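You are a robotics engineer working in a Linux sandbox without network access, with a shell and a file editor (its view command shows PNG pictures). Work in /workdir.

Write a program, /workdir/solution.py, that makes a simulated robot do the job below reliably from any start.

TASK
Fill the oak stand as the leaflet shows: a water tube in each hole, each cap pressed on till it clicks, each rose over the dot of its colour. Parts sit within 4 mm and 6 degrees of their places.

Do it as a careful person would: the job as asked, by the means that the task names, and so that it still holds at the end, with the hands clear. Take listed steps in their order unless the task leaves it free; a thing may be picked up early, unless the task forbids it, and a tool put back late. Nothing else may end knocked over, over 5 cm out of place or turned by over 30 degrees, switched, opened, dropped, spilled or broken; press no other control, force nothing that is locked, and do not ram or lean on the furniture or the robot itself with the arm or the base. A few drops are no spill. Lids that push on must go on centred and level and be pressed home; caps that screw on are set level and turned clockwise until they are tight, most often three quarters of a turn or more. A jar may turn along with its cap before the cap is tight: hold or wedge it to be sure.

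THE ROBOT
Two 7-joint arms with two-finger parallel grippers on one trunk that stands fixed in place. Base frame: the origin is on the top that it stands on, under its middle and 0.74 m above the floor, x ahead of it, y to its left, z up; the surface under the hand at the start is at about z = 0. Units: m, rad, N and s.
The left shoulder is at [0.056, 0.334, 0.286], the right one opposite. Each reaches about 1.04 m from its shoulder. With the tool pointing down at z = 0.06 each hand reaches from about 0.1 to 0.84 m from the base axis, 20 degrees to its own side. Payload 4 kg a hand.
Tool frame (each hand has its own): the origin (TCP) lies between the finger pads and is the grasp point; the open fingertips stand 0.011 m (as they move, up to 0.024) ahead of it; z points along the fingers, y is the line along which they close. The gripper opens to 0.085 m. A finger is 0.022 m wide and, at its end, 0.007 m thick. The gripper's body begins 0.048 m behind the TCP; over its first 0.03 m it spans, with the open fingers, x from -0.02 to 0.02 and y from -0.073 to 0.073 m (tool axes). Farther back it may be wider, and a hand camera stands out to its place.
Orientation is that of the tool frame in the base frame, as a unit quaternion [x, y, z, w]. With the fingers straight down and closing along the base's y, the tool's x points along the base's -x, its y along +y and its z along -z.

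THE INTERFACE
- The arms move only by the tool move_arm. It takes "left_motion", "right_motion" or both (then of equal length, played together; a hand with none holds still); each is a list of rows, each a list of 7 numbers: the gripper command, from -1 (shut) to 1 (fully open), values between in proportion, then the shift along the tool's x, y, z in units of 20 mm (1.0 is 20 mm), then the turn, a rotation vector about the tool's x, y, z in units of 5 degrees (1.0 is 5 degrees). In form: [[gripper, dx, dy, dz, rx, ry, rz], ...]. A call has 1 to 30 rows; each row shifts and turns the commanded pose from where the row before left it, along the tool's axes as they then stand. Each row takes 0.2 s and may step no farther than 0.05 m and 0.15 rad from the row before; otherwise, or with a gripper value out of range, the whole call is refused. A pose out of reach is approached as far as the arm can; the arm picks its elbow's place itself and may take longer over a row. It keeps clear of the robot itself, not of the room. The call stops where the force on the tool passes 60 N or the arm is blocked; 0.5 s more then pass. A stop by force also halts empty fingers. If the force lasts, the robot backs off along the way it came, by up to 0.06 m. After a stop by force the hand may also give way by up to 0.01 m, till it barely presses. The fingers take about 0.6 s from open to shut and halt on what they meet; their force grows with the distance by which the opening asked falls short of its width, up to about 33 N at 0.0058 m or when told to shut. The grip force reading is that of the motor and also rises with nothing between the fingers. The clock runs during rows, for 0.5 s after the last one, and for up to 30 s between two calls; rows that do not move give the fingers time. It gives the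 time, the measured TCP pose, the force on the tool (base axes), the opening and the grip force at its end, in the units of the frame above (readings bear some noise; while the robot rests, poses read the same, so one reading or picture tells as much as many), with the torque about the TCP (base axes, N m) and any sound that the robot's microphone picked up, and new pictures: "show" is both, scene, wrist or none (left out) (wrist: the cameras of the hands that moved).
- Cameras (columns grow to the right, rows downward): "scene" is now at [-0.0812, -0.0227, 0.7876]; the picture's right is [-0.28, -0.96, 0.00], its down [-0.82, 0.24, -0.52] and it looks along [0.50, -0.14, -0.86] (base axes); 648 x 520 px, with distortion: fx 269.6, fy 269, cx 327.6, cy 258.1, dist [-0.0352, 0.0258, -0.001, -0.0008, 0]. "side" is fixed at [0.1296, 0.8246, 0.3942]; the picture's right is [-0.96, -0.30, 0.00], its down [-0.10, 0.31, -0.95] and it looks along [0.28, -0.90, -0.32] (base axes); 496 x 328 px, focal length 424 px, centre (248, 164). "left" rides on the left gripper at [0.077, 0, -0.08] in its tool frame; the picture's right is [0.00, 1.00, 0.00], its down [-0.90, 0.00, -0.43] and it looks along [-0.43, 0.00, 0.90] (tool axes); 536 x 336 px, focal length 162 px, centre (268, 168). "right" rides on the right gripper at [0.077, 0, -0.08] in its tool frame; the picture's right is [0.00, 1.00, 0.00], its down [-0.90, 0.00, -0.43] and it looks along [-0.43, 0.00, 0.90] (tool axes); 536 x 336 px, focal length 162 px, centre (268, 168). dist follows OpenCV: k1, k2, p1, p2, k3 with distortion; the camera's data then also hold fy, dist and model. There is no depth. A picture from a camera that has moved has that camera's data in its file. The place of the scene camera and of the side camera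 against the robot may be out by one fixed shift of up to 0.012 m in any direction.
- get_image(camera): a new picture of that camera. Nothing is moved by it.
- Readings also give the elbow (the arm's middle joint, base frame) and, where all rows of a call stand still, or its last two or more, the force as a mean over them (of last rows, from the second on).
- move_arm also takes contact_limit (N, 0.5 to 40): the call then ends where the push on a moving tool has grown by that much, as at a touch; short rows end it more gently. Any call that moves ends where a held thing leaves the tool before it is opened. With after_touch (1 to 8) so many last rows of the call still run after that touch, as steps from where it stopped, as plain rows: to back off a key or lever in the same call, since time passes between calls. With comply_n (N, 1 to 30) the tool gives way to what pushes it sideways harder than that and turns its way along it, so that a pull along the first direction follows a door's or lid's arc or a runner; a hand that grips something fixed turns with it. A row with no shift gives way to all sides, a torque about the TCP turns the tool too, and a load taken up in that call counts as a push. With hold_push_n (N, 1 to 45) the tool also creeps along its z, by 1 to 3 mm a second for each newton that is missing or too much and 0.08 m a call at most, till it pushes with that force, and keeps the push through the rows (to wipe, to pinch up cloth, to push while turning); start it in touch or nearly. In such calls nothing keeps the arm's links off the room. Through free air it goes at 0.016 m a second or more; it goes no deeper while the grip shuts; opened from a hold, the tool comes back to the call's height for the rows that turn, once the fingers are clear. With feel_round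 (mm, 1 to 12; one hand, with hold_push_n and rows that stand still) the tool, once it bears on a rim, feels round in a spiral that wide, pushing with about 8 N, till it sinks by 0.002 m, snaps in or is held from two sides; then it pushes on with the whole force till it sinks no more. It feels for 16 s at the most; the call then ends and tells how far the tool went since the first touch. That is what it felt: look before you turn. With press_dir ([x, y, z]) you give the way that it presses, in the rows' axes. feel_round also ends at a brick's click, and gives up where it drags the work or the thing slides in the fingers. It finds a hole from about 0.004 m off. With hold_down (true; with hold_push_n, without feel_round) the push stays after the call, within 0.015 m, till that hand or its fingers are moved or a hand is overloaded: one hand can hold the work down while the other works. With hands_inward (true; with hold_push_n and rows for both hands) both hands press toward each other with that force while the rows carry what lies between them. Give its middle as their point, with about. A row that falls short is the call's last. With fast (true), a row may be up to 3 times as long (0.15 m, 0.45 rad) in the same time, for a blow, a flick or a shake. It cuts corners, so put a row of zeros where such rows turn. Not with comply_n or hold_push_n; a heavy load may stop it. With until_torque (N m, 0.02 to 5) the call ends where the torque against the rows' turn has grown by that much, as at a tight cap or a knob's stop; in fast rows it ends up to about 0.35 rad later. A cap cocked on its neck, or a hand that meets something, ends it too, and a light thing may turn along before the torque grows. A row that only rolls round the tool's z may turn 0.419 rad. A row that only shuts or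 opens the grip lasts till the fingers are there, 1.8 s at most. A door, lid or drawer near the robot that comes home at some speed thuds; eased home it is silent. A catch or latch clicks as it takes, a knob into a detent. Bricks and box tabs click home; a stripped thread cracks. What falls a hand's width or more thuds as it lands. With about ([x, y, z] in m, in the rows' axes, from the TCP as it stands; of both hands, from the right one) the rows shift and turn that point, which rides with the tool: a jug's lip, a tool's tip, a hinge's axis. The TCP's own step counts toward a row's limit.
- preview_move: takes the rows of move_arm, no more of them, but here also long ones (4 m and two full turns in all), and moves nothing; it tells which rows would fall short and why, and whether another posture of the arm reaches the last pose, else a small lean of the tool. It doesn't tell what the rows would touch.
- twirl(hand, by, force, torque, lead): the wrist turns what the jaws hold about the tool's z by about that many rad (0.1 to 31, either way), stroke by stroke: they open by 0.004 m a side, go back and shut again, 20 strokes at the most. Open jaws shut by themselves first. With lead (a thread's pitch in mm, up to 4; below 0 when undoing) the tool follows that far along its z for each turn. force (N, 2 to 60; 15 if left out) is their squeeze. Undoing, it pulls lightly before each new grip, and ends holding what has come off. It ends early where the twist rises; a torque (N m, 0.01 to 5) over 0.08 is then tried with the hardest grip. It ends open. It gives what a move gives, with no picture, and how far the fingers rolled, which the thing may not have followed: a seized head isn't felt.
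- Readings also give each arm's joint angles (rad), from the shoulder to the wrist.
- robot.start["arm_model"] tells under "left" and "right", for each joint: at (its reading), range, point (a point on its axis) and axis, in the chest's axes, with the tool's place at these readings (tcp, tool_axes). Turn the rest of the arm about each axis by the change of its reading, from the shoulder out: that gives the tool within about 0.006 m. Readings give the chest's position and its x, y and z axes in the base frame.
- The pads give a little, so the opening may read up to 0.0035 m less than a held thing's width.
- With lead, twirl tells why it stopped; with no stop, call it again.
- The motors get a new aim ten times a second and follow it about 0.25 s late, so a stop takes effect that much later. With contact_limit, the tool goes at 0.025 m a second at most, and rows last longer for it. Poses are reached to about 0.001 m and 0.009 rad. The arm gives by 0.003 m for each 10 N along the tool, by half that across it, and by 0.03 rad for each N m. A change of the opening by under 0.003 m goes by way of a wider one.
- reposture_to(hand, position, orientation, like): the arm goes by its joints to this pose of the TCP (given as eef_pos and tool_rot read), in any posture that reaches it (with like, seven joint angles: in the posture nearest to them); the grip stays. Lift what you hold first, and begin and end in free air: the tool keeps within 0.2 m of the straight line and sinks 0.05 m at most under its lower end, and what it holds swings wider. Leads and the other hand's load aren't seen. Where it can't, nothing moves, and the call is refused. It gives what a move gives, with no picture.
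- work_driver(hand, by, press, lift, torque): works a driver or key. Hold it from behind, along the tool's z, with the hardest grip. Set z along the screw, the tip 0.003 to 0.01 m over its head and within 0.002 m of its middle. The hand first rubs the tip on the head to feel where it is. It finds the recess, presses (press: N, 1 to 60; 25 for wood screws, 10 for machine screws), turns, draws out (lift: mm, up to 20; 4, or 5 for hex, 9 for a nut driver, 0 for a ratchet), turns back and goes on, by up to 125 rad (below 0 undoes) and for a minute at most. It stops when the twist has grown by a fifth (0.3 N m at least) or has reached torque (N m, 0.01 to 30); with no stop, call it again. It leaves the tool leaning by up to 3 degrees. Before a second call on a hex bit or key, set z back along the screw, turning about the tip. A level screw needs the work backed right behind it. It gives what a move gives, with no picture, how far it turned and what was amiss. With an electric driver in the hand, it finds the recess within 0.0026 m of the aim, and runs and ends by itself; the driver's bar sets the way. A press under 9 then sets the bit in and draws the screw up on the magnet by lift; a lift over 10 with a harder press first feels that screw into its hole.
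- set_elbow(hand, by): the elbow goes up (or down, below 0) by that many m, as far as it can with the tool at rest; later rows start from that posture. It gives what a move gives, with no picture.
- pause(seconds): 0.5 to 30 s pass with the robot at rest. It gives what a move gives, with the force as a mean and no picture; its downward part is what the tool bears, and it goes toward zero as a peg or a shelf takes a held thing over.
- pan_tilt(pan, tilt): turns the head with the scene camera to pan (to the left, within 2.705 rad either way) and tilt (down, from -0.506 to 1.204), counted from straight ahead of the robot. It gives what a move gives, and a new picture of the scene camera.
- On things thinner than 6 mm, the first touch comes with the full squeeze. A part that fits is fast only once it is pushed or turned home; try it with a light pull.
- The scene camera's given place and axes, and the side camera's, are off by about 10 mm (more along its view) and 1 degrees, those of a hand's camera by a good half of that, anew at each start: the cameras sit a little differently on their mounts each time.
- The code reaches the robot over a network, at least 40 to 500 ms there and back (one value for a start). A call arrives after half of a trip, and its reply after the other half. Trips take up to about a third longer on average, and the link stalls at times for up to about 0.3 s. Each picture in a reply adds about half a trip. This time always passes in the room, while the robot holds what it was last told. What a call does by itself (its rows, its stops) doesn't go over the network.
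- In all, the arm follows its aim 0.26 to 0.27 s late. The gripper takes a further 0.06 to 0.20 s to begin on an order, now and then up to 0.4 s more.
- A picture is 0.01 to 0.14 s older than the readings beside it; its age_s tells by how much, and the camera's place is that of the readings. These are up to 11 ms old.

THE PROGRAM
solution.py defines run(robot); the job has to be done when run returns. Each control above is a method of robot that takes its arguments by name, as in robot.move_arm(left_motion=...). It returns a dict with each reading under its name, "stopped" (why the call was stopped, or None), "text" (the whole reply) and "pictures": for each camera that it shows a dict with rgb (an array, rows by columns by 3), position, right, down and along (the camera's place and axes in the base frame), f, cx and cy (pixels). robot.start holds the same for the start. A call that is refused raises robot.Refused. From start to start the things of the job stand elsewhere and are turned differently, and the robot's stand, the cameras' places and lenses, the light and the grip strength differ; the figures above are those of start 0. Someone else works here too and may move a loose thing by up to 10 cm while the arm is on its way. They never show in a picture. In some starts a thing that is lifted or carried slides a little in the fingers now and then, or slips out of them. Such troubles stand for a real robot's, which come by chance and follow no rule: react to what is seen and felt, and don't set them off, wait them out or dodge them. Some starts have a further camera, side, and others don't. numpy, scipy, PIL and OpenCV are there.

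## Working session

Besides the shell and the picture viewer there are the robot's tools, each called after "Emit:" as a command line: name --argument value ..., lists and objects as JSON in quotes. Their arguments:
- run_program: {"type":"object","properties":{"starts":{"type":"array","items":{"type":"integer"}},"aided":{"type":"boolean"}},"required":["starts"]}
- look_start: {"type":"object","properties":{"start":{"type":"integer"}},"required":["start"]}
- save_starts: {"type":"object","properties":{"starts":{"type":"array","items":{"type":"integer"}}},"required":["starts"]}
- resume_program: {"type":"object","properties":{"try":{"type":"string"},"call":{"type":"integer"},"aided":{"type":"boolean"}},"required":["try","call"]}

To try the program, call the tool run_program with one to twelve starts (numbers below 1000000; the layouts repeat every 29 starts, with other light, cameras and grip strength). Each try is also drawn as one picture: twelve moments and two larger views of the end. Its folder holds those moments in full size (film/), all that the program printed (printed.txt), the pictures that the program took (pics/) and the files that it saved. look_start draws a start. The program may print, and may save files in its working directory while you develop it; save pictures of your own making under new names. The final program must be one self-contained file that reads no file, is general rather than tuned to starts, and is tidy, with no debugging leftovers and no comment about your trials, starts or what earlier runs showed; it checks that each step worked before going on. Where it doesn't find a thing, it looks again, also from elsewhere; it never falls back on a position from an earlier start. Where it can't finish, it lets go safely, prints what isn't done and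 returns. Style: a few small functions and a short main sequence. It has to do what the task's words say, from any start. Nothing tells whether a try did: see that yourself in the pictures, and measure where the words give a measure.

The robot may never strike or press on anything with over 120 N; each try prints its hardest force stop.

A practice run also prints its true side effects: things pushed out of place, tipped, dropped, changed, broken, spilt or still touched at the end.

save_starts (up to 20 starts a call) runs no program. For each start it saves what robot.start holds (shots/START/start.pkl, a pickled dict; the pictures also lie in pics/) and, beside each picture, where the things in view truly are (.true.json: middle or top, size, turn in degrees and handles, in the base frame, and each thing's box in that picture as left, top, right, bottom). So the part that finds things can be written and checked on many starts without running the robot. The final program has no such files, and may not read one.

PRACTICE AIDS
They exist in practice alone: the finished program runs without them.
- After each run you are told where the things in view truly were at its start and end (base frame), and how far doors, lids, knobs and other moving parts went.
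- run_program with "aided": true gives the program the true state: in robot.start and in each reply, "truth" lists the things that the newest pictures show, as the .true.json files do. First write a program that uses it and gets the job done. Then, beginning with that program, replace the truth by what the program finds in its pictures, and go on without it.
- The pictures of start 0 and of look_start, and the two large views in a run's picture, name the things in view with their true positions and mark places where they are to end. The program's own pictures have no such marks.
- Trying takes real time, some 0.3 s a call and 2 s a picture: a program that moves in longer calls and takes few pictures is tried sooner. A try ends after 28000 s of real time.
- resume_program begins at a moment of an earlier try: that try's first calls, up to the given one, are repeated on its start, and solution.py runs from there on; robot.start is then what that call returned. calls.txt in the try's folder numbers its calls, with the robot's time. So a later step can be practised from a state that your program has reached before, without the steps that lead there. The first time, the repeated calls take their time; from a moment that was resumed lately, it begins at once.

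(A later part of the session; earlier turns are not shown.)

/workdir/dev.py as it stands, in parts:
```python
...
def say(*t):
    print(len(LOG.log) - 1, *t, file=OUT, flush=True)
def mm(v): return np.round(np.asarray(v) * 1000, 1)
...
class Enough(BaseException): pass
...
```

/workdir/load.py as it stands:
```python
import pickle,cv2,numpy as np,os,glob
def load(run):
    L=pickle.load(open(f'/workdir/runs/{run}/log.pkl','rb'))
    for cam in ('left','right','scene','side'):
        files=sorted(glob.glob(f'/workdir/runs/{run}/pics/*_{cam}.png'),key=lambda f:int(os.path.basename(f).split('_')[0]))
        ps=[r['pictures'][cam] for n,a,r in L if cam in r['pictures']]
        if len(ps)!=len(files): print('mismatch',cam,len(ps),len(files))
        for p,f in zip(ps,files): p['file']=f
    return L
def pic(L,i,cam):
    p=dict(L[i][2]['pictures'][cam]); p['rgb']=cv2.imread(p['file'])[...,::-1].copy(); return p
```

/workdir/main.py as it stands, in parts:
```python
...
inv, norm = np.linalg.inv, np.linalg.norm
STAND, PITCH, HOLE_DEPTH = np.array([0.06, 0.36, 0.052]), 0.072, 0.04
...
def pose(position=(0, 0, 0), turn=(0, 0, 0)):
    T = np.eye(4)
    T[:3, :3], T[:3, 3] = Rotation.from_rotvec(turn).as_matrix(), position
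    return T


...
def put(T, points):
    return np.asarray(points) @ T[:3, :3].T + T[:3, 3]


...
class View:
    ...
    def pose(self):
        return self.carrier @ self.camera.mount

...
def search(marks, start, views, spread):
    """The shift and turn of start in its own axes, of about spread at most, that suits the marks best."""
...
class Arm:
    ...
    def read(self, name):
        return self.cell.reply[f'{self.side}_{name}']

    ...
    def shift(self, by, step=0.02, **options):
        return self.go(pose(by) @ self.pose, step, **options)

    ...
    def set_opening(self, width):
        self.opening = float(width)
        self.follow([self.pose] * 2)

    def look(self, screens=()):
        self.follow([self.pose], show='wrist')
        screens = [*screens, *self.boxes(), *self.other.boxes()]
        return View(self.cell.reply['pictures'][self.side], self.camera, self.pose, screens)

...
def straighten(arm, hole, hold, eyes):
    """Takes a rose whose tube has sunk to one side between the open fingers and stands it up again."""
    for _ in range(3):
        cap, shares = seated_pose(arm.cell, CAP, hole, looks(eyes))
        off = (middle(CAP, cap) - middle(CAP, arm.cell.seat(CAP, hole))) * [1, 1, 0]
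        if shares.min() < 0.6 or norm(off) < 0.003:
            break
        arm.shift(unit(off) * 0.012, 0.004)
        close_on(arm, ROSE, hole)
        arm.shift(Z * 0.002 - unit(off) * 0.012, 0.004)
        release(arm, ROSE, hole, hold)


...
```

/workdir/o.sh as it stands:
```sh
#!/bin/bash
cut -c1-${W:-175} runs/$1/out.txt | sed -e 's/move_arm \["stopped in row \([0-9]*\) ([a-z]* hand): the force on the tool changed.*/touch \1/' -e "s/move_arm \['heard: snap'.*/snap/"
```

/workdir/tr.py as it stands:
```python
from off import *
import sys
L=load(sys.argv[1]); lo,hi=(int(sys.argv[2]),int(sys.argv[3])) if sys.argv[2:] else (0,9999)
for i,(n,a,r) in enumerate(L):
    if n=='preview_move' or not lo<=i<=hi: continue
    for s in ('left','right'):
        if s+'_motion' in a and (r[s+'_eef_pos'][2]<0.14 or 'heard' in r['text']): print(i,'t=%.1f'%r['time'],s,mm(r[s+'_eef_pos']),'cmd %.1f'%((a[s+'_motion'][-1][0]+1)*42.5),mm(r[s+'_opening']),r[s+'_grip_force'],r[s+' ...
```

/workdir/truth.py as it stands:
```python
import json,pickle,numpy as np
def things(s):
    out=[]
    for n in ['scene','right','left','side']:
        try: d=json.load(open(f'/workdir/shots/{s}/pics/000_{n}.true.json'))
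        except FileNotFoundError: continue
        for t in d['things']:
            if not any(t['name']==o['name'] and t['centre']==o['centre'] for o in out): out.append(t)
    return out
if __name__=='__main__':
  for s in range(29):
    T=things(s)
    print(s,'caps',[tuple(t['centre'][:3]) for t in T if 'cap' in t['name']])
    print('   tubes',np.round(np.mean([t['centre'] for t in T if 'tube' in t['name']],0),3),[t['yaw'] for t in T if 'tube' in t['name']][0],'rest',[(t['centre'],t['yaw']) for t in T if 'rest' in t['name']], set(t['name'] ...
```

```bash
cd /workdir; ./o.sh 049_start297 | tail -60; python3 tr.py 049_start297 | cut -c1-200 | tail -70
```

```text
0 STATE [2, 2, 2, 2, 2] t=787 cpu 0
3   watch True right -44 wanted [-50. 130.] dist 160.3 tilt 30 [-0.   1.1  0.7  1.1 -0.7  1.6 -1.7]
6 PICK rose 0 right (0, -75) [ 363.6 -458.1    4.5] lean 72.0@40 t=801
7   measure rose [ 358.  -450.9   25.4] lean 81.1@35 moved [-11.8   5.1   6. ] turned 10.2 [0.98 1.  ] 
10   measure rose [ 358.  -450.8   25.4] lean 81.2@35 moved [0. 0. 0.] turned 0.1 [0.98 1.   1.  ] 
26   closed 37.4 37.4 1.1
42   closed 37.3 38.2 0.7
44 SETBACK the rose did not come up
49   watch True left 30 wanted [35] dist 159.3 tilt 30 [-0.   0.7 -0.4  2.  -0.2  0.9  0.8]
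54   watch True right -29 wanted [-35] dist 159.8 tilt 30 [ 0.6  0.8  0.1  1.5 -0.6  1.2 -2.3]
55   measure tube [265.4  13.4  11. ] lean 0.7@33 moved [ 0.5 -0.6 -1. ] turned 0.7 [0.63] 
55   seated tube [ 1.1 -0.2 -1. ] [0.63] 
55   is_seated True 
55   seated cap [ 0.5 -0.7  0.6] [1.] 
55   hollow 1.73
55   is_seated True 
55   seated rose [ 0.7 -1.2 -0. ] [0.01] 
55   seated rose [0. 0. 0.] [0.] 
55   is_seated False 
55 RECOUNT [2, 2, 2, 2, 2]
77 STOCK 6 r[464, -214, 26]1/0.09 r[465, -298, 26]3/0.01 r[472, -514, 26]2/0.12 r[424, -368, 39]0/0.27
77 STATE [2, 2, 2, 2, 2] t=905 cpu 20
80   watch True right -74 wanted [-74. 106.] dist 160.0 tilt 45 [-0.2  1.1  0.7  1.3 -0.9  1.7 -1.8]
83 PICK rose 0 right (0, -90) [ 335.9 -393.4   62.1] lean 104.0@16 t=937
84   measure rose [ 327.2 -394.    64.6] lean 96.3@15 moved [-7.1  1.3 -9.3] turned 7.7 [1.   0.88] 
87   measure rose [ 327.1 -393.9   64.7] lean 96.5@16 moved [ 0.2  0.3 -0.1] turned 0.4 [1.   0.88 0.8 ] 
89     . touch 16
106   closed 37.1 37.9 1.3
124   closed 38.1 39.3 2.1
126 SETBACK the rose did not come up
131   watch True left 30 wanted [35] dist 160.7 tilt 30 [ 0.   0.7 -0.4  2.  -0.2  0.9  0.9]
136   watch True right -30 wanted [-35] dist 161.3 tilt 30 [ 0.6  0.8  0.1  1.5 -0.6  1.2 -2.3]
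137   measure tube [265.4  13.4  10.4] lean 1.0@30 moved [ 0.6 -0.5 -1.6] turned 1.0 [0.65] 
137   seated tube [ 1.5  0.  -1.6] [0.65] 
137   is_seated True 
137   seated cap [ 0.7 -0.5  0.4] [1.] 
137   hollow 1.76
137   is_seated True 
137   seated rose [ 1.8 -3.  -0.1] [0.01] 
137   seated rose [0. 0. 0.] [0.] 
137   is_seated False 
137 RECOUNT [2, 2, 2, 2, 2]
159 STOCK 6 r[459, -206, 26]1/0.08 r[462, -290, 26]3/0.03 r[449, -356, 26]4/0.05 r[427, -412, 26]0/0.26 r[470, -507, 26]2/0.13
159 STATE [2, 2, 2, 2, 2] t=1047 cpu 40
161   watch True right -75 wanted [-70. 110.] dist 162.6 tilt 30 [-0.6  0.8  0.3  1.7 -0.5  1.2  1.4]
162 SETBACK there is no room at the rose
30 t=832.0 right [ 493.9 -353.    54.1] cmd 46.1 46.2 0.0 [0.7, 0.4, -0.5] {} []
31 t=833.2 right [ 493.9 -353.1   54.1] cmd 52.0 52.4 0.1 [0.4, 0.3, -0.1] {} []
32 t=834.5 right [ 493.9 -353.1   54.1] cmd 44.6 44.4 0.0 [0.1, 0.0, 0.4] {} []
33 t=835.7 right [ 493.9 -353.1   54. ] cmd 52.0 52.5 0.0 [-0.2, -0.6, -0.1] {} []
34 t=836.9 right [ 493.9 -353.1   54. ] cmd 43.1 43.6 0.0 [-0.3, 0.7, 0.7] {} []
35 t=838.1 right [ 493.9 -353.1   54. ] cmd 52.0 52.4 0.0 [-0.5, 0.2, 0.1] {} []
36 t=839.5 right [ 493.9 -353.2   53.9] cmd 41.6 41.4 0.0 [-0.3, 0.2, 0.9] {} []
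37 t=840.8 right [ 493.9 -353.2   53.9] cmd 52.0 52.2 0.1 [-1.1, -0.6, -0.6] {} []
38 t=842.0 right [ 493.9 -353.2   53.9] cmd 40.1 40.5 0.1 [-0.8, -0.3, -0.1] {} []
39 t=843.4 right [ 493.8 -353.2   53.8] cmd 52.0 52.3 0.0 [0.1, 0.7, 0.0] {} []
40 t=844.9 right [ 493.8 -353.2   53.9] cmd 38.6 39.0 1.4 [0.4, -0.6, -0.5] {} []
41 t=846.3 right [ 493.8 -353.3   53.8] cmd 52.0 51.9 0.1 [-0.4, 0.6, 0.1] {} []
42 t=847.5 right [ 493.8 -353.3   53.8] cmd 37.3 38.2 0.7 [0.6, 0.2, 0.3] {} []
43 t=848.7 right [ 493.8 -353.3   53.7] cmd 52.0 52.1 0.1 [0.0, -0.4, 0.4] {} []
44 t=850.5 right [ 493.2 -353.   114.3] cmd 52.0 52.1 0.1 [-0.8, -0.2, -1.1] {} []
49 t=862.0 left [319.8 137.1  87.3] cmd 85.0 84.8 0.0 [-0.5, -0.2, 0.4] {} []
50 t=862.8 left [320.  137.5  87.5] cmd 85.0 84.8 0.0 [0.1, -0.6, -0.3] {'show': 'wrist'} []
54 t=870.5 right [394.2  28.3  85.1] cmd 85.0 85.1 0.2 [0.3, 0.2, -0.1] {} []
55 t=871.4 right [394.1  28.2  85.5] cmd 85.0 85.1 0.0 [0.4, 1.1, 0.2] {'show': 'wrist'} []
80 t=933.3 right [ 515.1 -411.1   82. ] cmd 85.0 85.1 0.1 [-0.5, -0.6, 0.4] {} []
81 t=934.1 right [ 515.1 -411.    82.3] cmd 85.0 85.1 0.1 [0.8, -0.5, 0.4] {'show': 'wrist'} []
83 t=937.1 right [ 417.1 -333.4  132.1] cmd 85.0 85.1 0.0 [0.0, -0.9, -1.3] {} []
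84 t=937.9 right [ 417.2 -333.7  131.9] cmd 85.0 85.1 0.1 [0.3, 0.5, -0.7] {'show': 'wrist'} []
86 t=940.2 right [ 489.8 -350.    92. ] cmd 52.0 51.9 0.0 [0.2, -0.5, 1.0] {} []
87 t=941.0 right [ 489.6 -349.7   92.1] cmd 52.0 51.9 0.0 [0.0, 0.1, 0.4] {'show': 'wrist'} []
88 t=942.1 right [ 488.9 -348.9   86.6] cmd 52.0 51.9 0.1 [0.6, 0.1, 0.4] {} []
89 t=946.2 right [ 488.9 -349.3   58.8] cmd 52.0 51.9 0.3 [0.2, 0.2, 0.4] {'contact_limit': 4} ['stopped in row 16 (right hand): the force on the tool changed by as mu']
90 t=947.0 right [ 489.5 -348.7   61. ] cmd 52.0 51.9 0.2 [-0.5, -0.4, -0.5] {} []
91 t=948.0 right [ 489.4 -348.8   61. ] cmd 52.0 51.9 0.1 [-0.6, -0.4, -1.0] {} []
92 t=949.3 right [ 489.7 -349.    61.6] cmd 46.1 46.9 1.0 [0.1, -2.0, 1.2] {} []
93 t=950.5 right [ 489.5 -349.1   60.7] cmd 52.0 52.0 0.2 [0.3, 0.5, 0.9] {} []
94 t=951.7 right [ 490.3 -350.4   61.7] cmd 44.7 45.3 1.7 [0.3, -3.0, 1.6] {} []
95 t=952.9 right [ 488.7 -348.6   61.1] cmd 52.0 52.4 0.1 [-0.3, -0.2, -0.5] {} []
96 t=954.2 right [ 489.5 -349.9   62.4] cmd 43.5 44.1 2.0 [1.0, -2.6, 2.2] {} []
97 t=955.4 right [ 489.4 -348.2   61.3] cmd 52.0 51.9 0.3 [-0.4, -1.3, -0.1] {} []
98 t=956.6 right [ 490.2 -349.5   62.3] cmd 42.3 43.1 1.8 [0.3, -3.2, 2.3] {} []
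99 t=957.8 right [ 488.9 -348.6   60.9] cmd 52.0 52.6 0.0 [-0.4, -0.1, -0.1] {} []
100 t=959.1 right [ 489.4 -350.    62.1] cmd 41.1 41.6 1.4 [1.5, -1.4, 1.9] {} []
101 t=960.3 right [ 488.8 -348.9   60.8] cmd 52.0 51.6 0.1 [0.8, 0.8, 0.1] {} []
102 t=961.5 right [ 489.6 -349.    61.9] cmd 39.8 39.8 1.5 [1.2, -3.3, 2.3] {} []
103 t=962.9 right [ 489.1 -348.3   61.4] cmd 52.0 52.2 0.1 [-0.6, 0.2, 0.8] {} []
104 t=964.1 right [ 489.5 -349.    62.2] cmd 38.5 38.2 0.9 [0.2, -1.4, 1.2] {} []
105 t=965.3 right [ 488.8 -348.5   60.5] cmd 52.0 52.1 0.2 [0.0, 0.0, -0.2] {} []
106 t=966.5 right [ 489.3 -348.9   61.1] cmd 37.1 37.9 1.3 [0.8, -1.4, 1.6] {} []
107 t=967.8 right [ 489.3 -348.9   61. ] cmd 52.0 51.7 0.1 [-0.7, 0.1, 1.1] {} []
108 t=969.8 right [ 489.5 -348.5   49. ] cmd 52.0 51.7 0.3 [0.1, -0.1, -0.4] {'contact_limit': 4} []
109 t=970.8 right [ 489.5 -348.4   49.1] cmd 52.0 51.7 0.3 [-0.3, -0.7, -0.2] {} []
110 t=972.0 right [ 488.7 -348.6   49. ] cmd 46.1 47.6 4.9 [-0.2, -0.5, 1.5] {} []
111 t=973.3 right [ 488.7 -348.6   48.9] cmd 52.0 52.3 0.0 [0.6, 0.6, 0.0] {} []
112 t=974.5 right [ 489.2 -348.7   49.5] cmd 45.3 46.3 2.7 [0.1, -0.4, 2.3] {} []
113 t=975.7 right [ 489.  -348.8   48.7] cmd 52.0 52.0 0.0 [-0.7, -0.9, 0.9] {} []
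114 t=977.0 right [ 489.1 -348.7   49.1] cmd 44.2 44.3 1.4 [-0.4, 0.6, 1.3] {} []
115 t=978.2 right [ 489.  -348.7   49. ] cmd 52.0 52.3 0.2 [-0.2, -0.2, -0.2] {} []
116 t=979.4 right [ 489.1 -348.7   49.2] cmd 42.9 43.6 0.9 [0.2, -0.2, 1.1] {} []
117 t=980.6 right [ 488.9 -348.6   48.1] cmd 52.0 52.3 0.1 [-0.2, 0.2, -0.4] {} []
118 t=981.8 right [ 489.2 -348.5   48.4] cmd 41.6 42.8 3.2 [1.0, -0.7, 1.0] {} []
119 t=983.1 right [ 489.2 -348.5   48.4] cmd 52.0 52.3 0.2 [-0.7, -0.5, 0.8] {} []
120 t=984.3 right [ 489.4 -348.4   49.1] cmd 40.6 41.4 2.7 [0.0, 0.4, 2.1] {} []
121 t=985.5 right [ 489.1 -348.5   48.6] cmd 52.0 52.0 0.1 [-0.3, 0.3, -0.2] {} []
122 t=987.0 right [ 489.2 -348.3   48.8] cmd 39.5 40.1 1.2 [1.0, 0.2, 1.7] {} []
123 t=988.2 right [ 489.2 -348.4   48.8] cmd 52.0 52.7 0.1 [0.0, 0.4, 0.0] {} []
124 t=989.4 right [ 489.2 -348.2   49.1] cmd 38.1 39.3 2.1 [0.4, 0.3, 1.3] {} []
125 t=990.6 right [ 489.1 -348.2   47.9] cmd 52.0 52.1 0.4 [0.0, 0.4, -0.1] {} []
126 t=992.5 right [ 489.5 -349.5  108.3] cmd 52.0 52.1 0.1 [0.0, -0.5, 0.2] {} []
131 t=1004.2 left [320.9 137.5  88. ] cmd 85.0 84.8 0.0 [0.2, -0.3, 0.7] {} []
132 t=1005.0 left [321.  138.   88.2] cmd 85.0 84.8 0.0 [-0.4, -0.2, 0.0] {'show': 'wrist'} []
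136 t=1012.7 right [395.9  27.   85.5] cmd 85.0 85.2 0.0 [-0.2, -0.5, 0.6] {} []
137 t=1013.5 right [395.9  26.7  85.8] cmd 85.0 85.2 0.1 [0.7, 0.1, 0.8] {'show': 'wrist'} []
161 t=1070.8 right [ 374.8 -511.3   58.5] cmd 85.0 85.7 1.5 [0.6, -1.5, 2.7] {} []
162 t=1071.6 right [ 374.8 -511.3   58.3] cmd 85.0 85.7 1.2 [0.6, -0.7, 3.1] {'show': 'wrist'} []
```

```bash
cd /workdir; python3 - <<'E'
import cv2, numpy as np
ims=[cv2.resize(cv2.imread(f'runs/049_start297/pics/{n}_right.png'),None,fx=1.8,fy=1.8,interpolation=cv2.INTER_CUBIC) for n in (520,524,527,530)]
cv2.imwrite('v/a.png',np.vstack([np.hstack(ims[:2]),np.hstack(ims[2:])]))
E
python3 tr.py 049_start297 0 30 | cut -c1-160; ls runs/049_start297/film; sed -n 515,535p runs/049_start297/calls.txt | cut -c1-200
```

```text
3 t=797.1 right [ 545.8 -404.6   64.2] cmd 85.0 85.1 0.0 [0.1, -0.1, -0.7] {} []
4 t=797.9 right [ 545.7 -404.6   64.2] cmd 85.0 85.1 0.1 [-0.3, 0.2, 1.1] {'show': 'wrist'} []
9 t=803.9 right [ 494.1 -353.5   98. ] cmd 52.0 52.5 0.0 [0.1, -0.2, 0.1] {} []
10 t=804.7 right [ 494.  -353.7   98.3] cmd 52.0 52.5 0.2 [-0.4, 0.6, 1.0] {'show': 'wrist'} []
11 t=805.8 right [ 494.2 -353.8   91.6] cmd 52.0 52.5 0.1 [-0.7, 0.1, -0.5] {} []
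12 t=809.5 right [ 494.3 -353.2   62.3] cmd 52.0 52.5 0.8 [0.4, -0.3, 0.4] {'contact_limit': 4} []
13 t=810.5 right [ 494.2 -353.1   62.3] cmd 52.0 52.5 0.2 [0.0, -1.0, 0.1] {} []
14 t=811.7 right [ 494.2 -353.3   61.9] cmd 46.1 46.5 0.2 [-0.9, -1.3, 1.6] {} []
15 t=812.9 right [ 494.1 -353.3   61.9] cmd 52.0 52.3 0.1 [0.1, -0.2, -0.2] {} []
16 t=814.1 right [ 494.2 -353.3   62. ] cmd 44.6 44.4 0.0 [0.0, -0.4, 0.0] {} []
17 t=815.4 right [ 494.2 -353.3   62. ] cmd 52.0 52.5 0.1 [-0.3, 0.2, -1.2] {} []
18 t=816.6 right [ 494.2 -353.3   62.1] cmd 43.1 43.7 0.4 [0.6, -0.5, 1.1] {} []
19 t=817.8 right [ 493.1 -353.3   61.9] cmd 52.0 52.4 0.0 [0.6, 0.0, -0.6] {} []
20 t=819.3 right [ 493.4 -353.5   62.3] cmd 41.7 41.7 0.4 [0.9, -0.8, -0.4] {} []
21 t=820.5 right [ 493.4 -353.4   62.2] cmd 52.0 51.4 0.0 [0.1, 0.0, -0.7] {} []
22 t=821.7 right [ 493.8 -353.3   62.5] cmd 40.2 40.9 0.6 [1.9, -0.9, 1.2] {} []
23 t=822.9 right [ 493.7 -353.6   61.7] cmd 52.0 51.9 0.0 [-0.5, 0.3, -0.1] {} []
24 t=824.4 right [ 494.2 -353.9   62.1] cmd 38.8 39.0 0.8 [0.8, -0.6, 1.7] {} []
25 t=825.6 right [ 493.6 -353.2   61.6] cmd 52.0 52.5 0.1 [-0.1, 1.0, 0.1] {} []
26 t=826.9 right [ 494.1 -353.6   62.4] cmd 37.4 37.4 1.1 [1.5, -1.7, 1.2] {} []
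27 t=828.1 right [ 493.7 -353.1   62.3] cmd 52.0 52.5 0.0 [0.4, 0.2, -0.2] {} []
28 t=829.7 right [ 493.7 -352.9   54. ] cmd 52.0 52.5 0.6 [0.2, -1.0, 0.0] {'contact_limit': 4} []
29 t=830.8 right [ 493.8 -353.    54.1] cmd 52.0 52.5 0.0 [-0.1, 0.3, -1.0] {} []
30 t=832.0 right [ 493.9 -353.    54.1] cmd 46.1 46.2 0.0 [0.7, 0.4, -0.5] {} []
00_786s.png
01_828s.png
02_828s.png
03_876s.png
04_876s.png
05_923s.png
06_923s.png
07_972s.png
08_972s.png
09_1026s.png
10_1026s.png
11_1072s.png
515 855.5 s move_arm
516 858.9 s reposture_to
517 859.0 s preview_move
518 862.0 s move_arm
519 862.8 s move_arm
520 863.0 s preview_move
521 865.8 s move_arm
522 866.0 s preview_move
523 870.5 s move_arm
524 871.4 s move_arm
525 871.7 s preview_move
526 876.0 s move_arm
527 876.1 s preview_move
528 879.9 s move_arm
529 880.8 s move_arm
530 880.9 s preview_move
531 883.4 s move_arm
532 884.2 s move_arm
533 884.4 s preview_move
534 886.6 s move_arm
535 887.4 s move_arm
```

View /workdir/v/a.png

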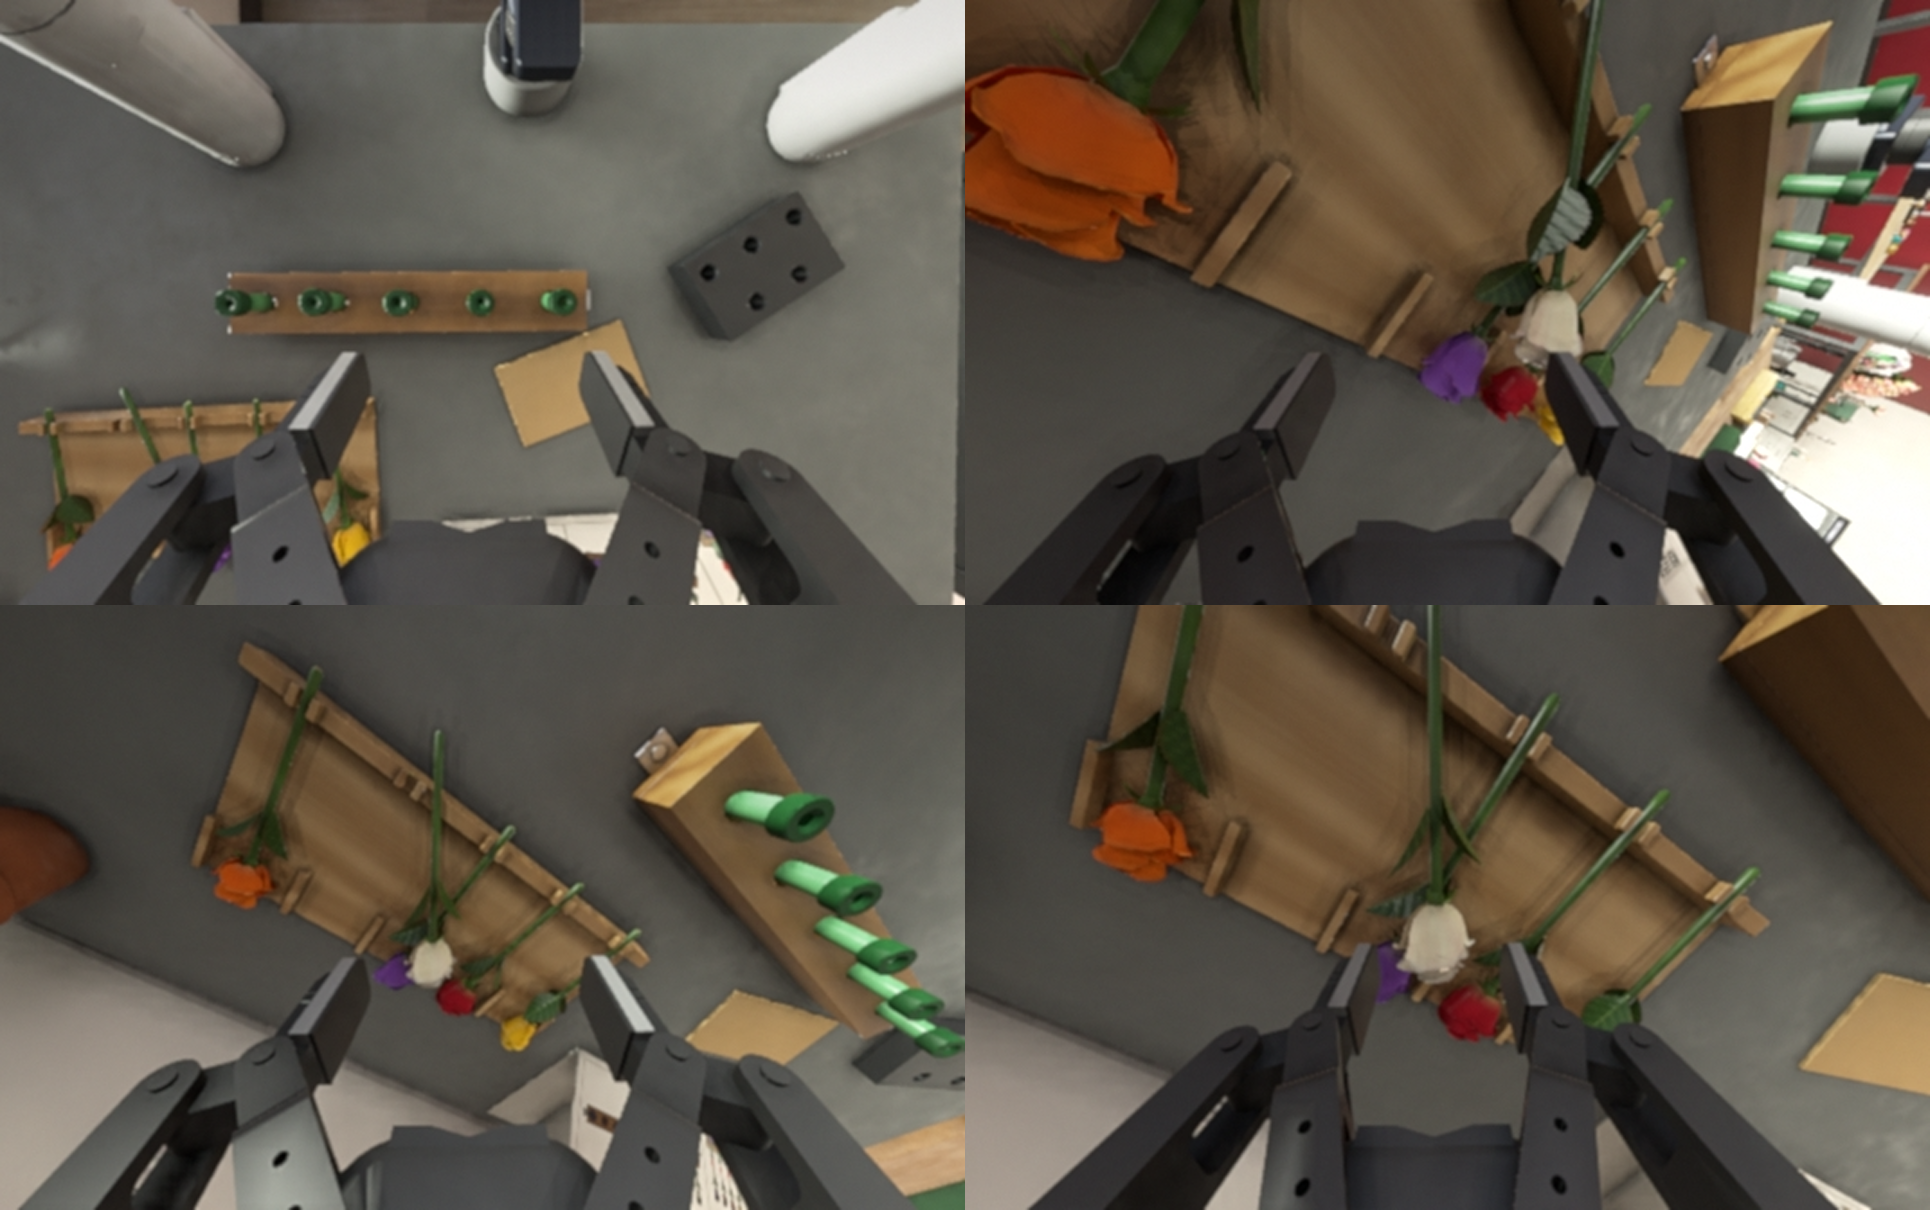

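```bash
cd /workdir; cp main.py solution.py; cp main.py old/main_050.py
```

```text
(no output)
```

Emit:
run_program --starts '[301]'

```text
start 301: the program ran to its end; ended at 892 s after 556 calls; force stops 0; side effects: none; picture: runs/050_start301/film.png
truly, at the start (base frame, m): water tube middle [0.313, 0.276, 0.045], turned -91.0 degrees; single rose middle [0.426, -0.421, 0.027], turned -109.0 degrees; water tube middle [0.312, 0.22, 0.045], turned -91.0 degrees; single rose middle [0.501, -0.207, 0.026], turned -102.0 degrees; water tube middle [0.311, 0.164, 0.045], turned -91.0 degrees; single rose middle [0.402, -0.491, 0.027], turned -108.0 degrees; water tube middle [0.368, 0.247, 0.045], turned -91.0 degrees; single rose middle [0.475, -0.283, 0.027], turned -111.0 degrees; water tube middle [0.367, 0.191, 0.045], turned -91.0 degrees; single rose middle [0.451, -0.351, 0.029], turned -106.0 degrees; pierced cap middle [0.474, 0.081, 0.007], turned 162.0 degrees; pierced cap middle [0.192, 0.227, 0.007], turned -87.0 degrees; pierced cap middle [0.187, 0.01, 0.007], turned -36.0 degrees; pierced cap middle [0.47, 0.127, 0.007], turned -82.0 degrees; pierced cap middle [0.436, -0.059, 0.009], turned -46.0 degrees; leaflet middle [0.616, 0.084, 0.133], turned -88.0 degrees
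truly, at the end (base frame, m): water tube middle [0.264, 0.014, 0.052], turned -47.0 degrees; single rose middle [0.263, 0.014, 0.111], turned 41.0 degrees; water tube middle [0.265, -0.13, 0.052], turned -92.0 degrees; single rose middle [0.27, -0.06, 0.11], turned -6.0 degrees; water tube middle [0.266, -0.273, 0.052], turned -104.0 degrees; single rose middle [0.268, -0.13, 0.11], turned 22.0 degrees; water tube middle [0.266, -0.058, 0.052], turned -107.0 degrees; single rose middle [0.264, -0.203, 0.11], turned 46.0 degrees; water tube middle [0.265, -0.201, 0.052], turned -129.0 degrees; single rose middle [0.268, -0.276, 0.111], turned -28.0 degrees; pierced cap middle [0.265, -0.13, 0.09], turned 156.0 degrees; pierced cap middle [0.264, 0.014, 0.09], turned -61.0 degrees; pierced cap middle [0.265, -0.201, 0.09], turned -21.0 degrees; pierced cap middle [0.267, -0.059, 0.09], turned -143.0 degrees; pierced cap middle [0.265, -0.274, 0.09], turned -42.0 degrees; stem rest middle [0.458, -0.353, 0.018], turned -109.0 degrees
```

```bash
cd /workdir; cat runs/050_start301/printed.txt; cat mk.py; cat drop.py
```

```text
import argparse,pickle,base64
p=argparse.ArgumentParser(); p.add_argument('--resume',nargs=2); p.add_argument('--max',type=int,default=3); p.add_argument('--stop',type=int,default=0); p.add_argument('--extra'); a=p.parse_args()
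res=None
if a.resume: res=base64.b64encode(pickle.dumps(pickle.load(open(f'runs/{a.resume[0]}/states.pkl','rb'))[int(a.resume[1])])).decode()
s=open('main.py').read()+open('dev.py').read()+f'\nMAX_SETBACKS={a.max}\nSTOP_AT={a.stop}\nRESUME={res!r}\n'+(open(a.extra).read() if a.extra else '')
compile(s,'solution.py','exec'); open('solution.py','w').write(s)

DROPS = {('tube', 4): 0.45, ('rose', 0): 0.7, ('rose', 2): 0.45}
_carry = carry
def carry(arm, kind, hole, hold):
    share = DROPS.pop((kind.name, hole), None)
    if share is None: return _carry(arm, kind, hole, hold)
    paths = (arm.route(over, [seated]) for _, over, seated in places(arm, kind, hole, hold)[:12])
    path = next((path for path in paths if path), None)
    k = max(int(len(path) * share), 1)
    arm.follow(path[:k])
    if kind is TUBE: arm.go(arm.pose @ pose(turn=Y * (0.35 if arm.pose[2, 0] < 0 else -0.35)))
    arm.opening = 0.06; arm.follow([arm.pose] * 2)
    say('DROPPED', mm(arm.pose[:3, 3]))
    raise Setback('dropped on purpose')

TIPS = {1: 0.021, 4: -0.021}
_release = release
def release(arm, kind, hole, hold):
    _release(arm, kind, hole, hold)
    if kind is ROSE and hole in TIPS:
        by = arm.pose[:3, 1] * TIPS.pop(hole)
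        arm.shift(by, 0.003); arm.shift(-by, 0.003); say('TIPPED')
```

View /workdir/runs/050_start301/film.png

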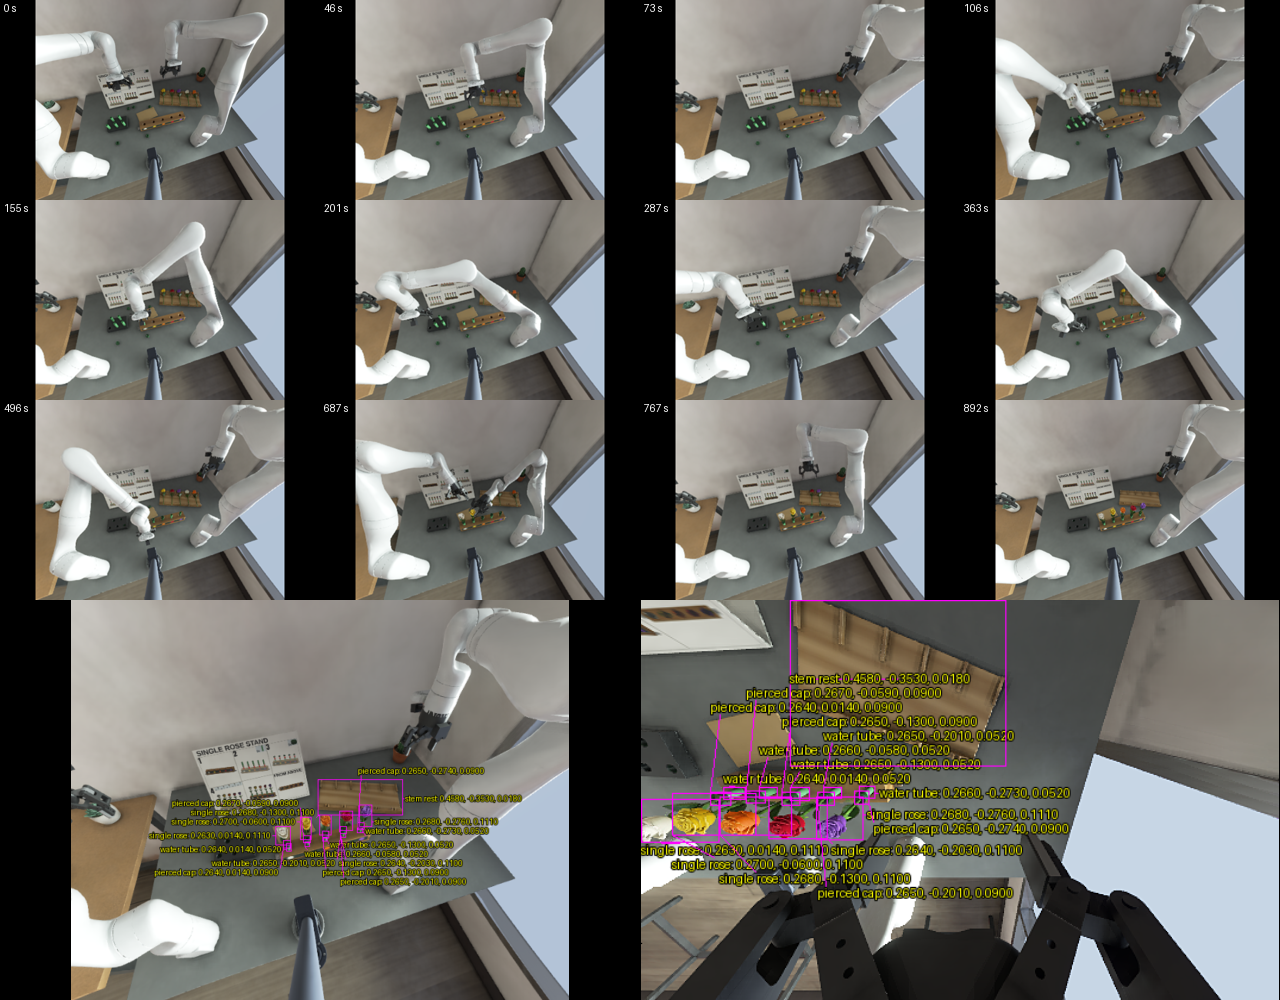

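```bash
cd /workdir; cat t_end.py; echo ------; cat t_end2.py; ls runs | tail -30; ls runs/050_start301
```

```text
from off import *
import sys
items=[]
for run in ('039_start4','039_start8'):
    L=load(run); M=pickle.load(open(f'runs/{run}/meas.pkl','rb'))
    for m in M:
        if m[0]=='tube' and m[1][2,2]<0.5 and len(m[2])==1 and m[2][0]<720:
            i=m[2][0]; cell=cell_of(run,i); v=view_at(cell,L,i); T=m[-1][0]
            c=middle(TUBE,T); openx=-1 if (run[-1]=='4' or c[0]>0.25) else 1
            if np.sign(T[0,2])!=openx: T=end_for_end(TUBE,T)
            items.append((run,i,v,T))
for r0,h in ((0.007,0.002),(0.0055,0.007),(0.006,0.006),(0.005,0.006),(0.0055,0.005),(0.0055,0.009)):
    K=TUBE._replace(profile=[(r0,0),(0.0085,h),(0.0085,0.08)]); out=[]
    for run,i,v,T in items:
        s=[measure(K,P,[v],(0,0.005,0.008,0.06,0,0),0.055,(-1,0.095))[1][0] for P in (T,end_for_end(TUBE,T))]
        out.append(s)
    out=np.array(out); print(r0,h,out.mean(0).round(3),np.rint((out[:,0]-out[:,1])*100).astype(int))
print([round(angle(v.pose[:3,3]-middle(TUBE,T),Z)) for _,_,v,T in items])
------
exec(open('t_end.py').read().split('for r0,h')[0])
K=TUBE._replace(profile=[(0.0055,0),(0.0085,0.007),(0.0085,0.08)])
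def fullness(tube,v,r,zs):
    side=unit(np.cross(tube[:3,2],v.pose[:3,3]-put(tube,Z*0.08)))
    return min(np.mean(v.at(v.green,put(tube,np.outer(zs,Z))+s*r*side)) for s in (-1,1))/np.mean(v.at(v.green,put(tube,np.outer([0.03,0.04,0.05],Z))))
P=[]
for run,i,v,T in items:
    P.append([measure(K,Q,[v],(0,0.005,0.008,0.06,0,0),0.055,(-1,0.095))[0] for Q in (T,end_for_end(TUBE,T))])
for r,zs in ((0.0075,(0.076,0.077,0.078)),(0.0072,(0.077,0.078,0.079)),(0.007,(0.078,0.079)),(0.0078,(0.075,0.076,0.077))):
    for k in (0,1):
        d=[(1,-1)[k]*(fullness(p[k],it[2],r,zs)-fullness(end_for_end(TUBE,p[k]),it[2],r,zs)) for p,it in zip(P,items)]
        print(r,zs,k,np.rint(np.array(d)*100).astype(int))
    d=[fullness(p[0],it[2],r,zs)-fullness(p[1],it[2],r,zs) for p,it in zip(P,items)]
    print('   own',np.rint(np.array(d)*100).astype(int))
print([it[1] for it in items])
037_start2
037_start9
038_start26
038_start3
038_start8
038_start9
039_start4
039_start8
040_start4
041_start12
041_start20
042_start323
042_start327
042_start328
042_start331
042_start339
042_start341
043_start341
044_start341
045_start295
045_start297
045_start300
045_start303
045_start308
045_start314
046_start297
047_start297
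048_start297
049_start297
050_start301
calls.txt
film
film.png
pics
printed.txt
solution.py
```

```bash
cd /workdir; cat > t_fin.py <<'E'
from off import *
import glob,os
for d in sorted(glob.glob('runs/0[2-4]*')):
    run=os.path.basename(d)
    try: L=load(run); S=pickle.load(open(d+'/states.pkl','rb'))
    except Exception: continue
    last={}
    for n,a,r in L:
        for k,t in enumerate(r.get('truth') or []):
            if 'single' in t['name'] and t['centre'][2]>0.1 and t['centre'][2]<0.114 or 'water' in t['name'] and abs(t['centre'][2]-0.052)<0.002 or 'cap' in t['name'] and abs(t['centre'][2]-0.09)<0.002:
                st=list(S.values())[-1]['stand']
                p=put(inv(st),np.array(t['centre'])); h=int(round(2-p[1]/PITCH))
                last[h,t['name'][:5]]=(np.round([p[0]*1000,(p[1]-(2-h)*PITCH)*1000],1),t.get('tilt'),t.get('turn'),t.get('size'))
    if sum(k[1]=='singl' for k in last)==5:
        print(run)
        for h in range(5): print('  ',h,*[f"{n} {last[h,n][0]} tilt {last[h,n][1]}" for n in ('water','pierc','singl') if (h,n) in last], last[h,'singl'][2:])
E
timeout 200 python3 t_fin.py | tail -60
```

```text
022_start14
   0 water [-1.1 -0.4] tilt 1 pierc [-0.1 -0.4] tilt 1 singl [-0.1 -2.4] tilt 2 (None, [0.052, 0.035, 0.191])
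   1 water [0.9 0.6] tilt 0 pierc [0.9 0.6] tilt 0 singl [1.9 1.6] tilt 1 (None, [0.063, 0.036, 0.19])
   2 water [-0.1 -0.4] tilt 0 pierc [-0.1 -0.4] tilt 0 singl [0.9 0.6] tilt 2 (None, [0.051, 0.037, 0.191])
   3 water [-1.  -0.4] tilt 2 pierc [-2.  -1.4] tilt 2 singl [-3.  -3.4] tilt 3 (None, [0.048, 0.034, 0.191])
   4 water [ 1.  -0.4] tilt 0 pierc [ 1.  -0.4] tilt 0 singl [ 4.  -0.4] tilt 2 (None, [0.057, 0.04, 0.191])
023_start14
   0 water [-0.1 -1.4] tilt 0 pierc [-0.1 -1.4] tilt 0 singl [ 0.9 -0.4] tilt 1 (None, [0.052, 0.035, 0.191])
   1 water [0.9 0.6] tilt 0 pierc [0.9 0.6] tilt 0 singl [ 0.9 -0.4] tilt 1 (None, [0.063, 0.036, 0.19])
   2 water [-0.1  0.6] tilt 0 pierc [-0.1  0.6] tilt 0 singl [-0.1  0.6] tilt 2 (None, [0.051, 0.037, 0.191])
   3 water [ 1.  -0.4] tilt 0 pierc [ 1.  -0.4] tilt 0 singl [-0.  -1.4] tilt 2 (None, [0.048, 0.034, 0.191])
   4 water [0.  0.6] tilt 0 pierc [0.  0.6] tilt 0 singl [3.  0.6] tilt 2 (None, [0.057, 0.04, 0.191])
025_start1
   0 water [ 0.3 -0.3] tilt 0 pierc [ 0.3 -0.3] tilt 0 singl [ 1.3 -2.3] tilt 1 (None, [0.052, 0.035, 0.191])
   1 water [0.2 0.7] tilt 5 pierc [2.2 3.7] tilt 5 singl [3.2 6.7] tilt 6 (None, [0.063, 0.036, 0.19])
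   2 water [-0.9  0.7] tilt 0 pierc [-0.9  0.7] tilt 0 singl [2.1 0.7] tilt 1 (None, [0.051, 0.037, 0.191])
   3 water [ 0.  -0.3] tilt 0 pierc [ 0.  -1.3] tilt 0 singl [ 1.  -2.3] tilt 2 (None, [0.048, 0.034, 0.191])
   4 water [-0.1 -0.3] tilt 0 pierc [-0.1 -1.3] tilt 0 singl [2.9 0.7] tilt 2 (None, [0.057, 0.04, 0.191])
036_start16
   0 water [-0.1 -0.1] tilt 0 pierc [-0.1 -0.1] tilt 0 singl [-1.1 -0.1] tilt 1 (None, [0.052, 0.035, 0.191])
   1 water [-0.1 -0.1] tilt 0 pierc [-0.1 -0.1] tilt 0 singl [ 0.9 -0.1] tilt 1 (None, [0.063, 0.036, 0.19])
   2 water [-0.  -1.1] tilt 0 pierc [-0.  -1.1] tilt 0 singl [-0.  -1.1] tilt 2 (None, [0.051, 0.037, 0.191])
   3 water [ 1.  -0.1] tilt 0 pierc [ 1.  -0.1] tilt 0 singl [ 1.  -1.1] tilt 1 (None, [0.048, 0.034, 0.191])
   4 water [ 1.  -0.1] tilt 0 pierc [ 1.  -0.1] tilt 0 singl [ 3.  -2.1] tilt 2 (None, [0.057, 0.04, 0.191])
036_start21
   0 water [-0.1 -1. ] tilt 0 pierc [-0.1 -1. ] tilt 0 singl [-0.1  0. ] tilt 1 (None, [0.052, 0.035, 0.191])
   1 water [0.9 0. ] tilt 0 pierc [0.9 0. ] tilt 0 singl [2.9 0. ] tilt 2 (None, [0.063, 0.036, 0.19])
   2 water [0.9 0. ] tilt 0 pierc [0.9 0. ] tilt 0 singl [1.9 0. ] tilt 2 (None, [0.051, 0.037, 0.191])
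   3 water [0.9 0. ] tilt 0 pierc [1.9 0. ] tilt 0 singl [2.9 0. ] tilt 2 (None, [0.048, 0.034, 0.191])
   4 water [-0.1  1. ] tilt 0 pierc [-0.1  0. ] tilt 0 singl [2.9 1. ] tilt 2 (None, [0.057, 0.04, 0.191])
036_start8
   0 water [-0.1  0.8] tilt 0 pierc [-0.1  0.8] tilt 0 singl [0.9 0.8] tilt 1 (None, [0.052, 0.035, 0.191])
   1 water [ 0.9 -0.2] tilt 0 pierc [ 0.9 -0.2] tilt 0 singl [ 2.9 -0.2] tilt 1 (None, [0.063, 0.036, 0.19])
   2 water [-0.1  0.8] tilt 0 pierc [-0.1  0.8] tilt 0 singl [1.9 0.8] tilt 1 (None, [0.051, 0.037, 0.191])
   3 water [-0.  -0.2] tilt 0 pierc [-0.  -0.2] tilt 0 singl [1.  0.8] tilt 2 (None, [0.048, 0.034, 0.191])
   4 water [ 1.  -0.2] tilt 0 pierc [ 1.  -0.2] tilt 0 singl [3.  0.8] tilt 2 (None, [0.057, 0.04, 0.191])
038_start26
   0 water [-0.9  0.9] tilt 0 pierc [-0.9  0.9] tilt 0 singl [-0.9 -1.1] tilt 1 (None, [0.052, 0.035, 0.191])
   1 water [-1.  -0.1] tilt 0 pierc [-1.  -0.1] tilt 0 singl [1.  0.9] tilt 2 (None, [0.063, 0.036, 0.19])
   2 water [-0.1 -0.1] tilt 0 pierc [-0.1 -0.1] tilt 0 singl [ 0.9 -0.1] tilt 2 (None, [0.051, 0.037, 0.191])
   3 water [-1.1 -1.1] tilt 0 pierc [-1.1 -1.1] tilt 0 singl [-1.1 -2.1] tilt 1 (None, [0.048, 0.034, 0.191])
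   4 water [-0.2 -0.1] tilt 0 pierc [-0.2 -0.1] tilt 0 singl [ 1.8 -1.1] tilt 2 (None, [0.057, 0.04, 0.191])
038_start3
   0 water [0. 1.] tilt 0 pierc [0. 1.] tilt 0 singl [-1.  2.] tilt 0 (None, [0.052, 0.035, 0.191])
   1 water [ 1.1 -0. ] tilt 0 pierc [ 1.1 -0. ] tilt 0 singl [ 3.1 -0. ] tilt 2 (None, [0.063, 0.036, 0.19])
   2 water [1.1 1. ] tilt 0 pierc [1.1 1. ] tilt 0 singl [1.1 2. ] tilt 1 (None, [0.051, 0.037, 0.191])
   3 water [ 1.2 -1. ] tilt 2 pierc [ 1.2 -2. ] tilt 2 singl [ 2.2 -4. ] tilt 3 (None, [0.048, 0.034, 0.191])
   4 water [ 1.2 -1. ] tilt 0 pierc [ 0.2 -1. ] tilt 0 singl [ 3.2 -3. ] tilt 1 (None, [0.057, 0.04, 0.191])
038_start9
   0 water [-0.  -0.3] tilt 0 pierc [-0.  -0.3] tilt 0 singl [-1.  -0.3] tilt 1 (None, [0.052, 0.035, 0.191])
   1 water [1.  0.7] tilt 0 pierc [1.  0.7] tilt 0 singl [3.  0.7] tilt 1 (None, [0.063, 0.036, 0.19])
   2 water [-0.  -0.3] tilt 0 pierc [-0.  -0.3] tilt 0 singl [-0.  -0.3] tilt 2 (None, [0.051, 0.037, 0.191])
   3 water [ 1.  -0.3] tilt 0 pierc [ 1.  -0.3] tilt 0 singl [ 2.  -2.3] tilt 2 (None, [0.048, 0.034, 0.191])
   4 water [-1.  -0.3] tilt 0 pierc [-1.  -0.3] tilt 0 singl [ 4.  -1.3] tilt 1 (None, [0.057, 0.04, 0.191])
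```

```bash
cd /workdir; python3 - <<'E'
import re,glob,numpy as np
for d in sorted(glob.glob('runs/04[0125]_*')+glob.glob('runs/03[689]_*')):
    try: lines=open(d+'/out.txt').read().split('\n')
    except: continue
    out=[];rose=False
    for l in lines:
        if 'PICK' in l: rose='rose' in l
        if 'SETBACK' in l: rose=False
        m=re.search(r'seated cap \[(.*?)\] \[(.*?)\]',l)
        if m and rose and len(m.group(2).split())>=1:
            v=np.array(m.group(1).split(),float); out.append('%.1f(%s)'%(np.hypot(*v[:2]),min(m.group(2).split())))
    print(d[5:],*out)
E
```

```text
036_start16
036_start21
036_start26
036_start8
038_start26 0.5(0.42) 5.0(0.88) 1.1(0.88) 0.5(0.86) 1.5(0.9) 1.1(0.42)
038_start3 3.7(0.9) 1.2(0.9) 0.6(0.9) 3.5(0.8) 1.6(0.9) 2.7(0.86) 0.8(0.5)
038_start8
038_start9 0.1(0.79) 1.0(0.89) 0.7(0.88) 0.9(0.91) 1.1(0.59)
039_start4
039_start8
040_start4 1.9(0.84)
041_start12
041_start20
042_start323 0.9(0.9) 0.8(0.89) 0.5(0.92) 1.1(0.82) 1.0(0.55)
042_start327 1.0(0.9) 1.3(0.92) 1.2(0.88) 2.9(0.88) 0.8(0.89)
042_start328 0.8(0.89) 0.8(0.64) 0.2(0.85) 1.2(0.9) 1.1(0.52)
042_start331 1.0(0.84) 1.1(0.88) 0.6(0.9) 1.0(0.66) 0.4(0.78)
042_start339 0.5(0.94) 1.0(0.85) 0.6(0.73) 0.9(0.81) 0.9(0.52)
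042_start341 0.9(0.9) 4.4(0.88) 1.1(0.89) 4.1(0.74) 1.5(0.88) 0.7(0.89) 1.1(0.7)
045_start295 0.8(0.92) 0.3(0.91) 0.6(0.89) 0.5(0.82) 0.9(0.69)
045_start297 0.7(0.9) 0.6(0.78) 0.8(0.8) 0.7(0.62) 0.7(0.72)
045_start300 0.6(0.9) 2.4(0.85) 1.0(0.75) 1.1(0.82) 1.5(0.45)
045_start303 1.4(0.91) 0.8(0.92) 0.1(0.91) 0.6(0.92) 0.8(0.67)
045_start308 0.9(0.91) 1.0(0.89) 0.5(0.9) 1.1(0.91) 0.1(0.76)
045_start314 1.1(0.92) 0.8(0.91) 0.2(0.9) 1.2(0.86) 0.8(0.54)
```

```bash
cd /workdir; python3 - <<'E'
s=open('main.py').read()
s=s.replace("if shares.min() < 0.6 or norm(off) < 0.003:","if shares.min() < 0.4 or norm(off) < 0.002:")
open('main.py','w').write(s)
E
cat > x5.py <<'E'
def roses(arm, tag):
    arm.look()
    ts=[t for t in arm.cell.reply.get('truth') or [] if 'single' in t['name']]
    say(tag, mm(arm.pose[:3,3]), mm(arm.read('opening')), arm.read('grip_force'), arm.read('force'), *[f"{mm(t['centre']).astype(int).tolist()}t{t['tilt']}/{t.get('turned', t.get('turn_deg', t.get('yaw')))}" for t in ts])
    return ts
_descend = descend
def descend(arm, kind, height):
    ts=roses(arm, 'ABOVE'); say(ts[0]); r = _descend(arm, kind, height); roses(arm, 'DOWN'); return r
def close_on_head(arm, colour, careful):
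    for width in (0.046, 0.0425, 0.039, 0.036, 0.033):
        arm.set_opening(width); roses(arm, 'AT')
        if arm.read('grip_force') > 5: break
    arm.shift(Z * 0.04, 0.012); roses(arm, 'UP')
    raise Enough()
E
python3 mk.py --resume 045_start297 469 --stop 11 --max 2 --extra x5.py
```

```text
(no output)
```

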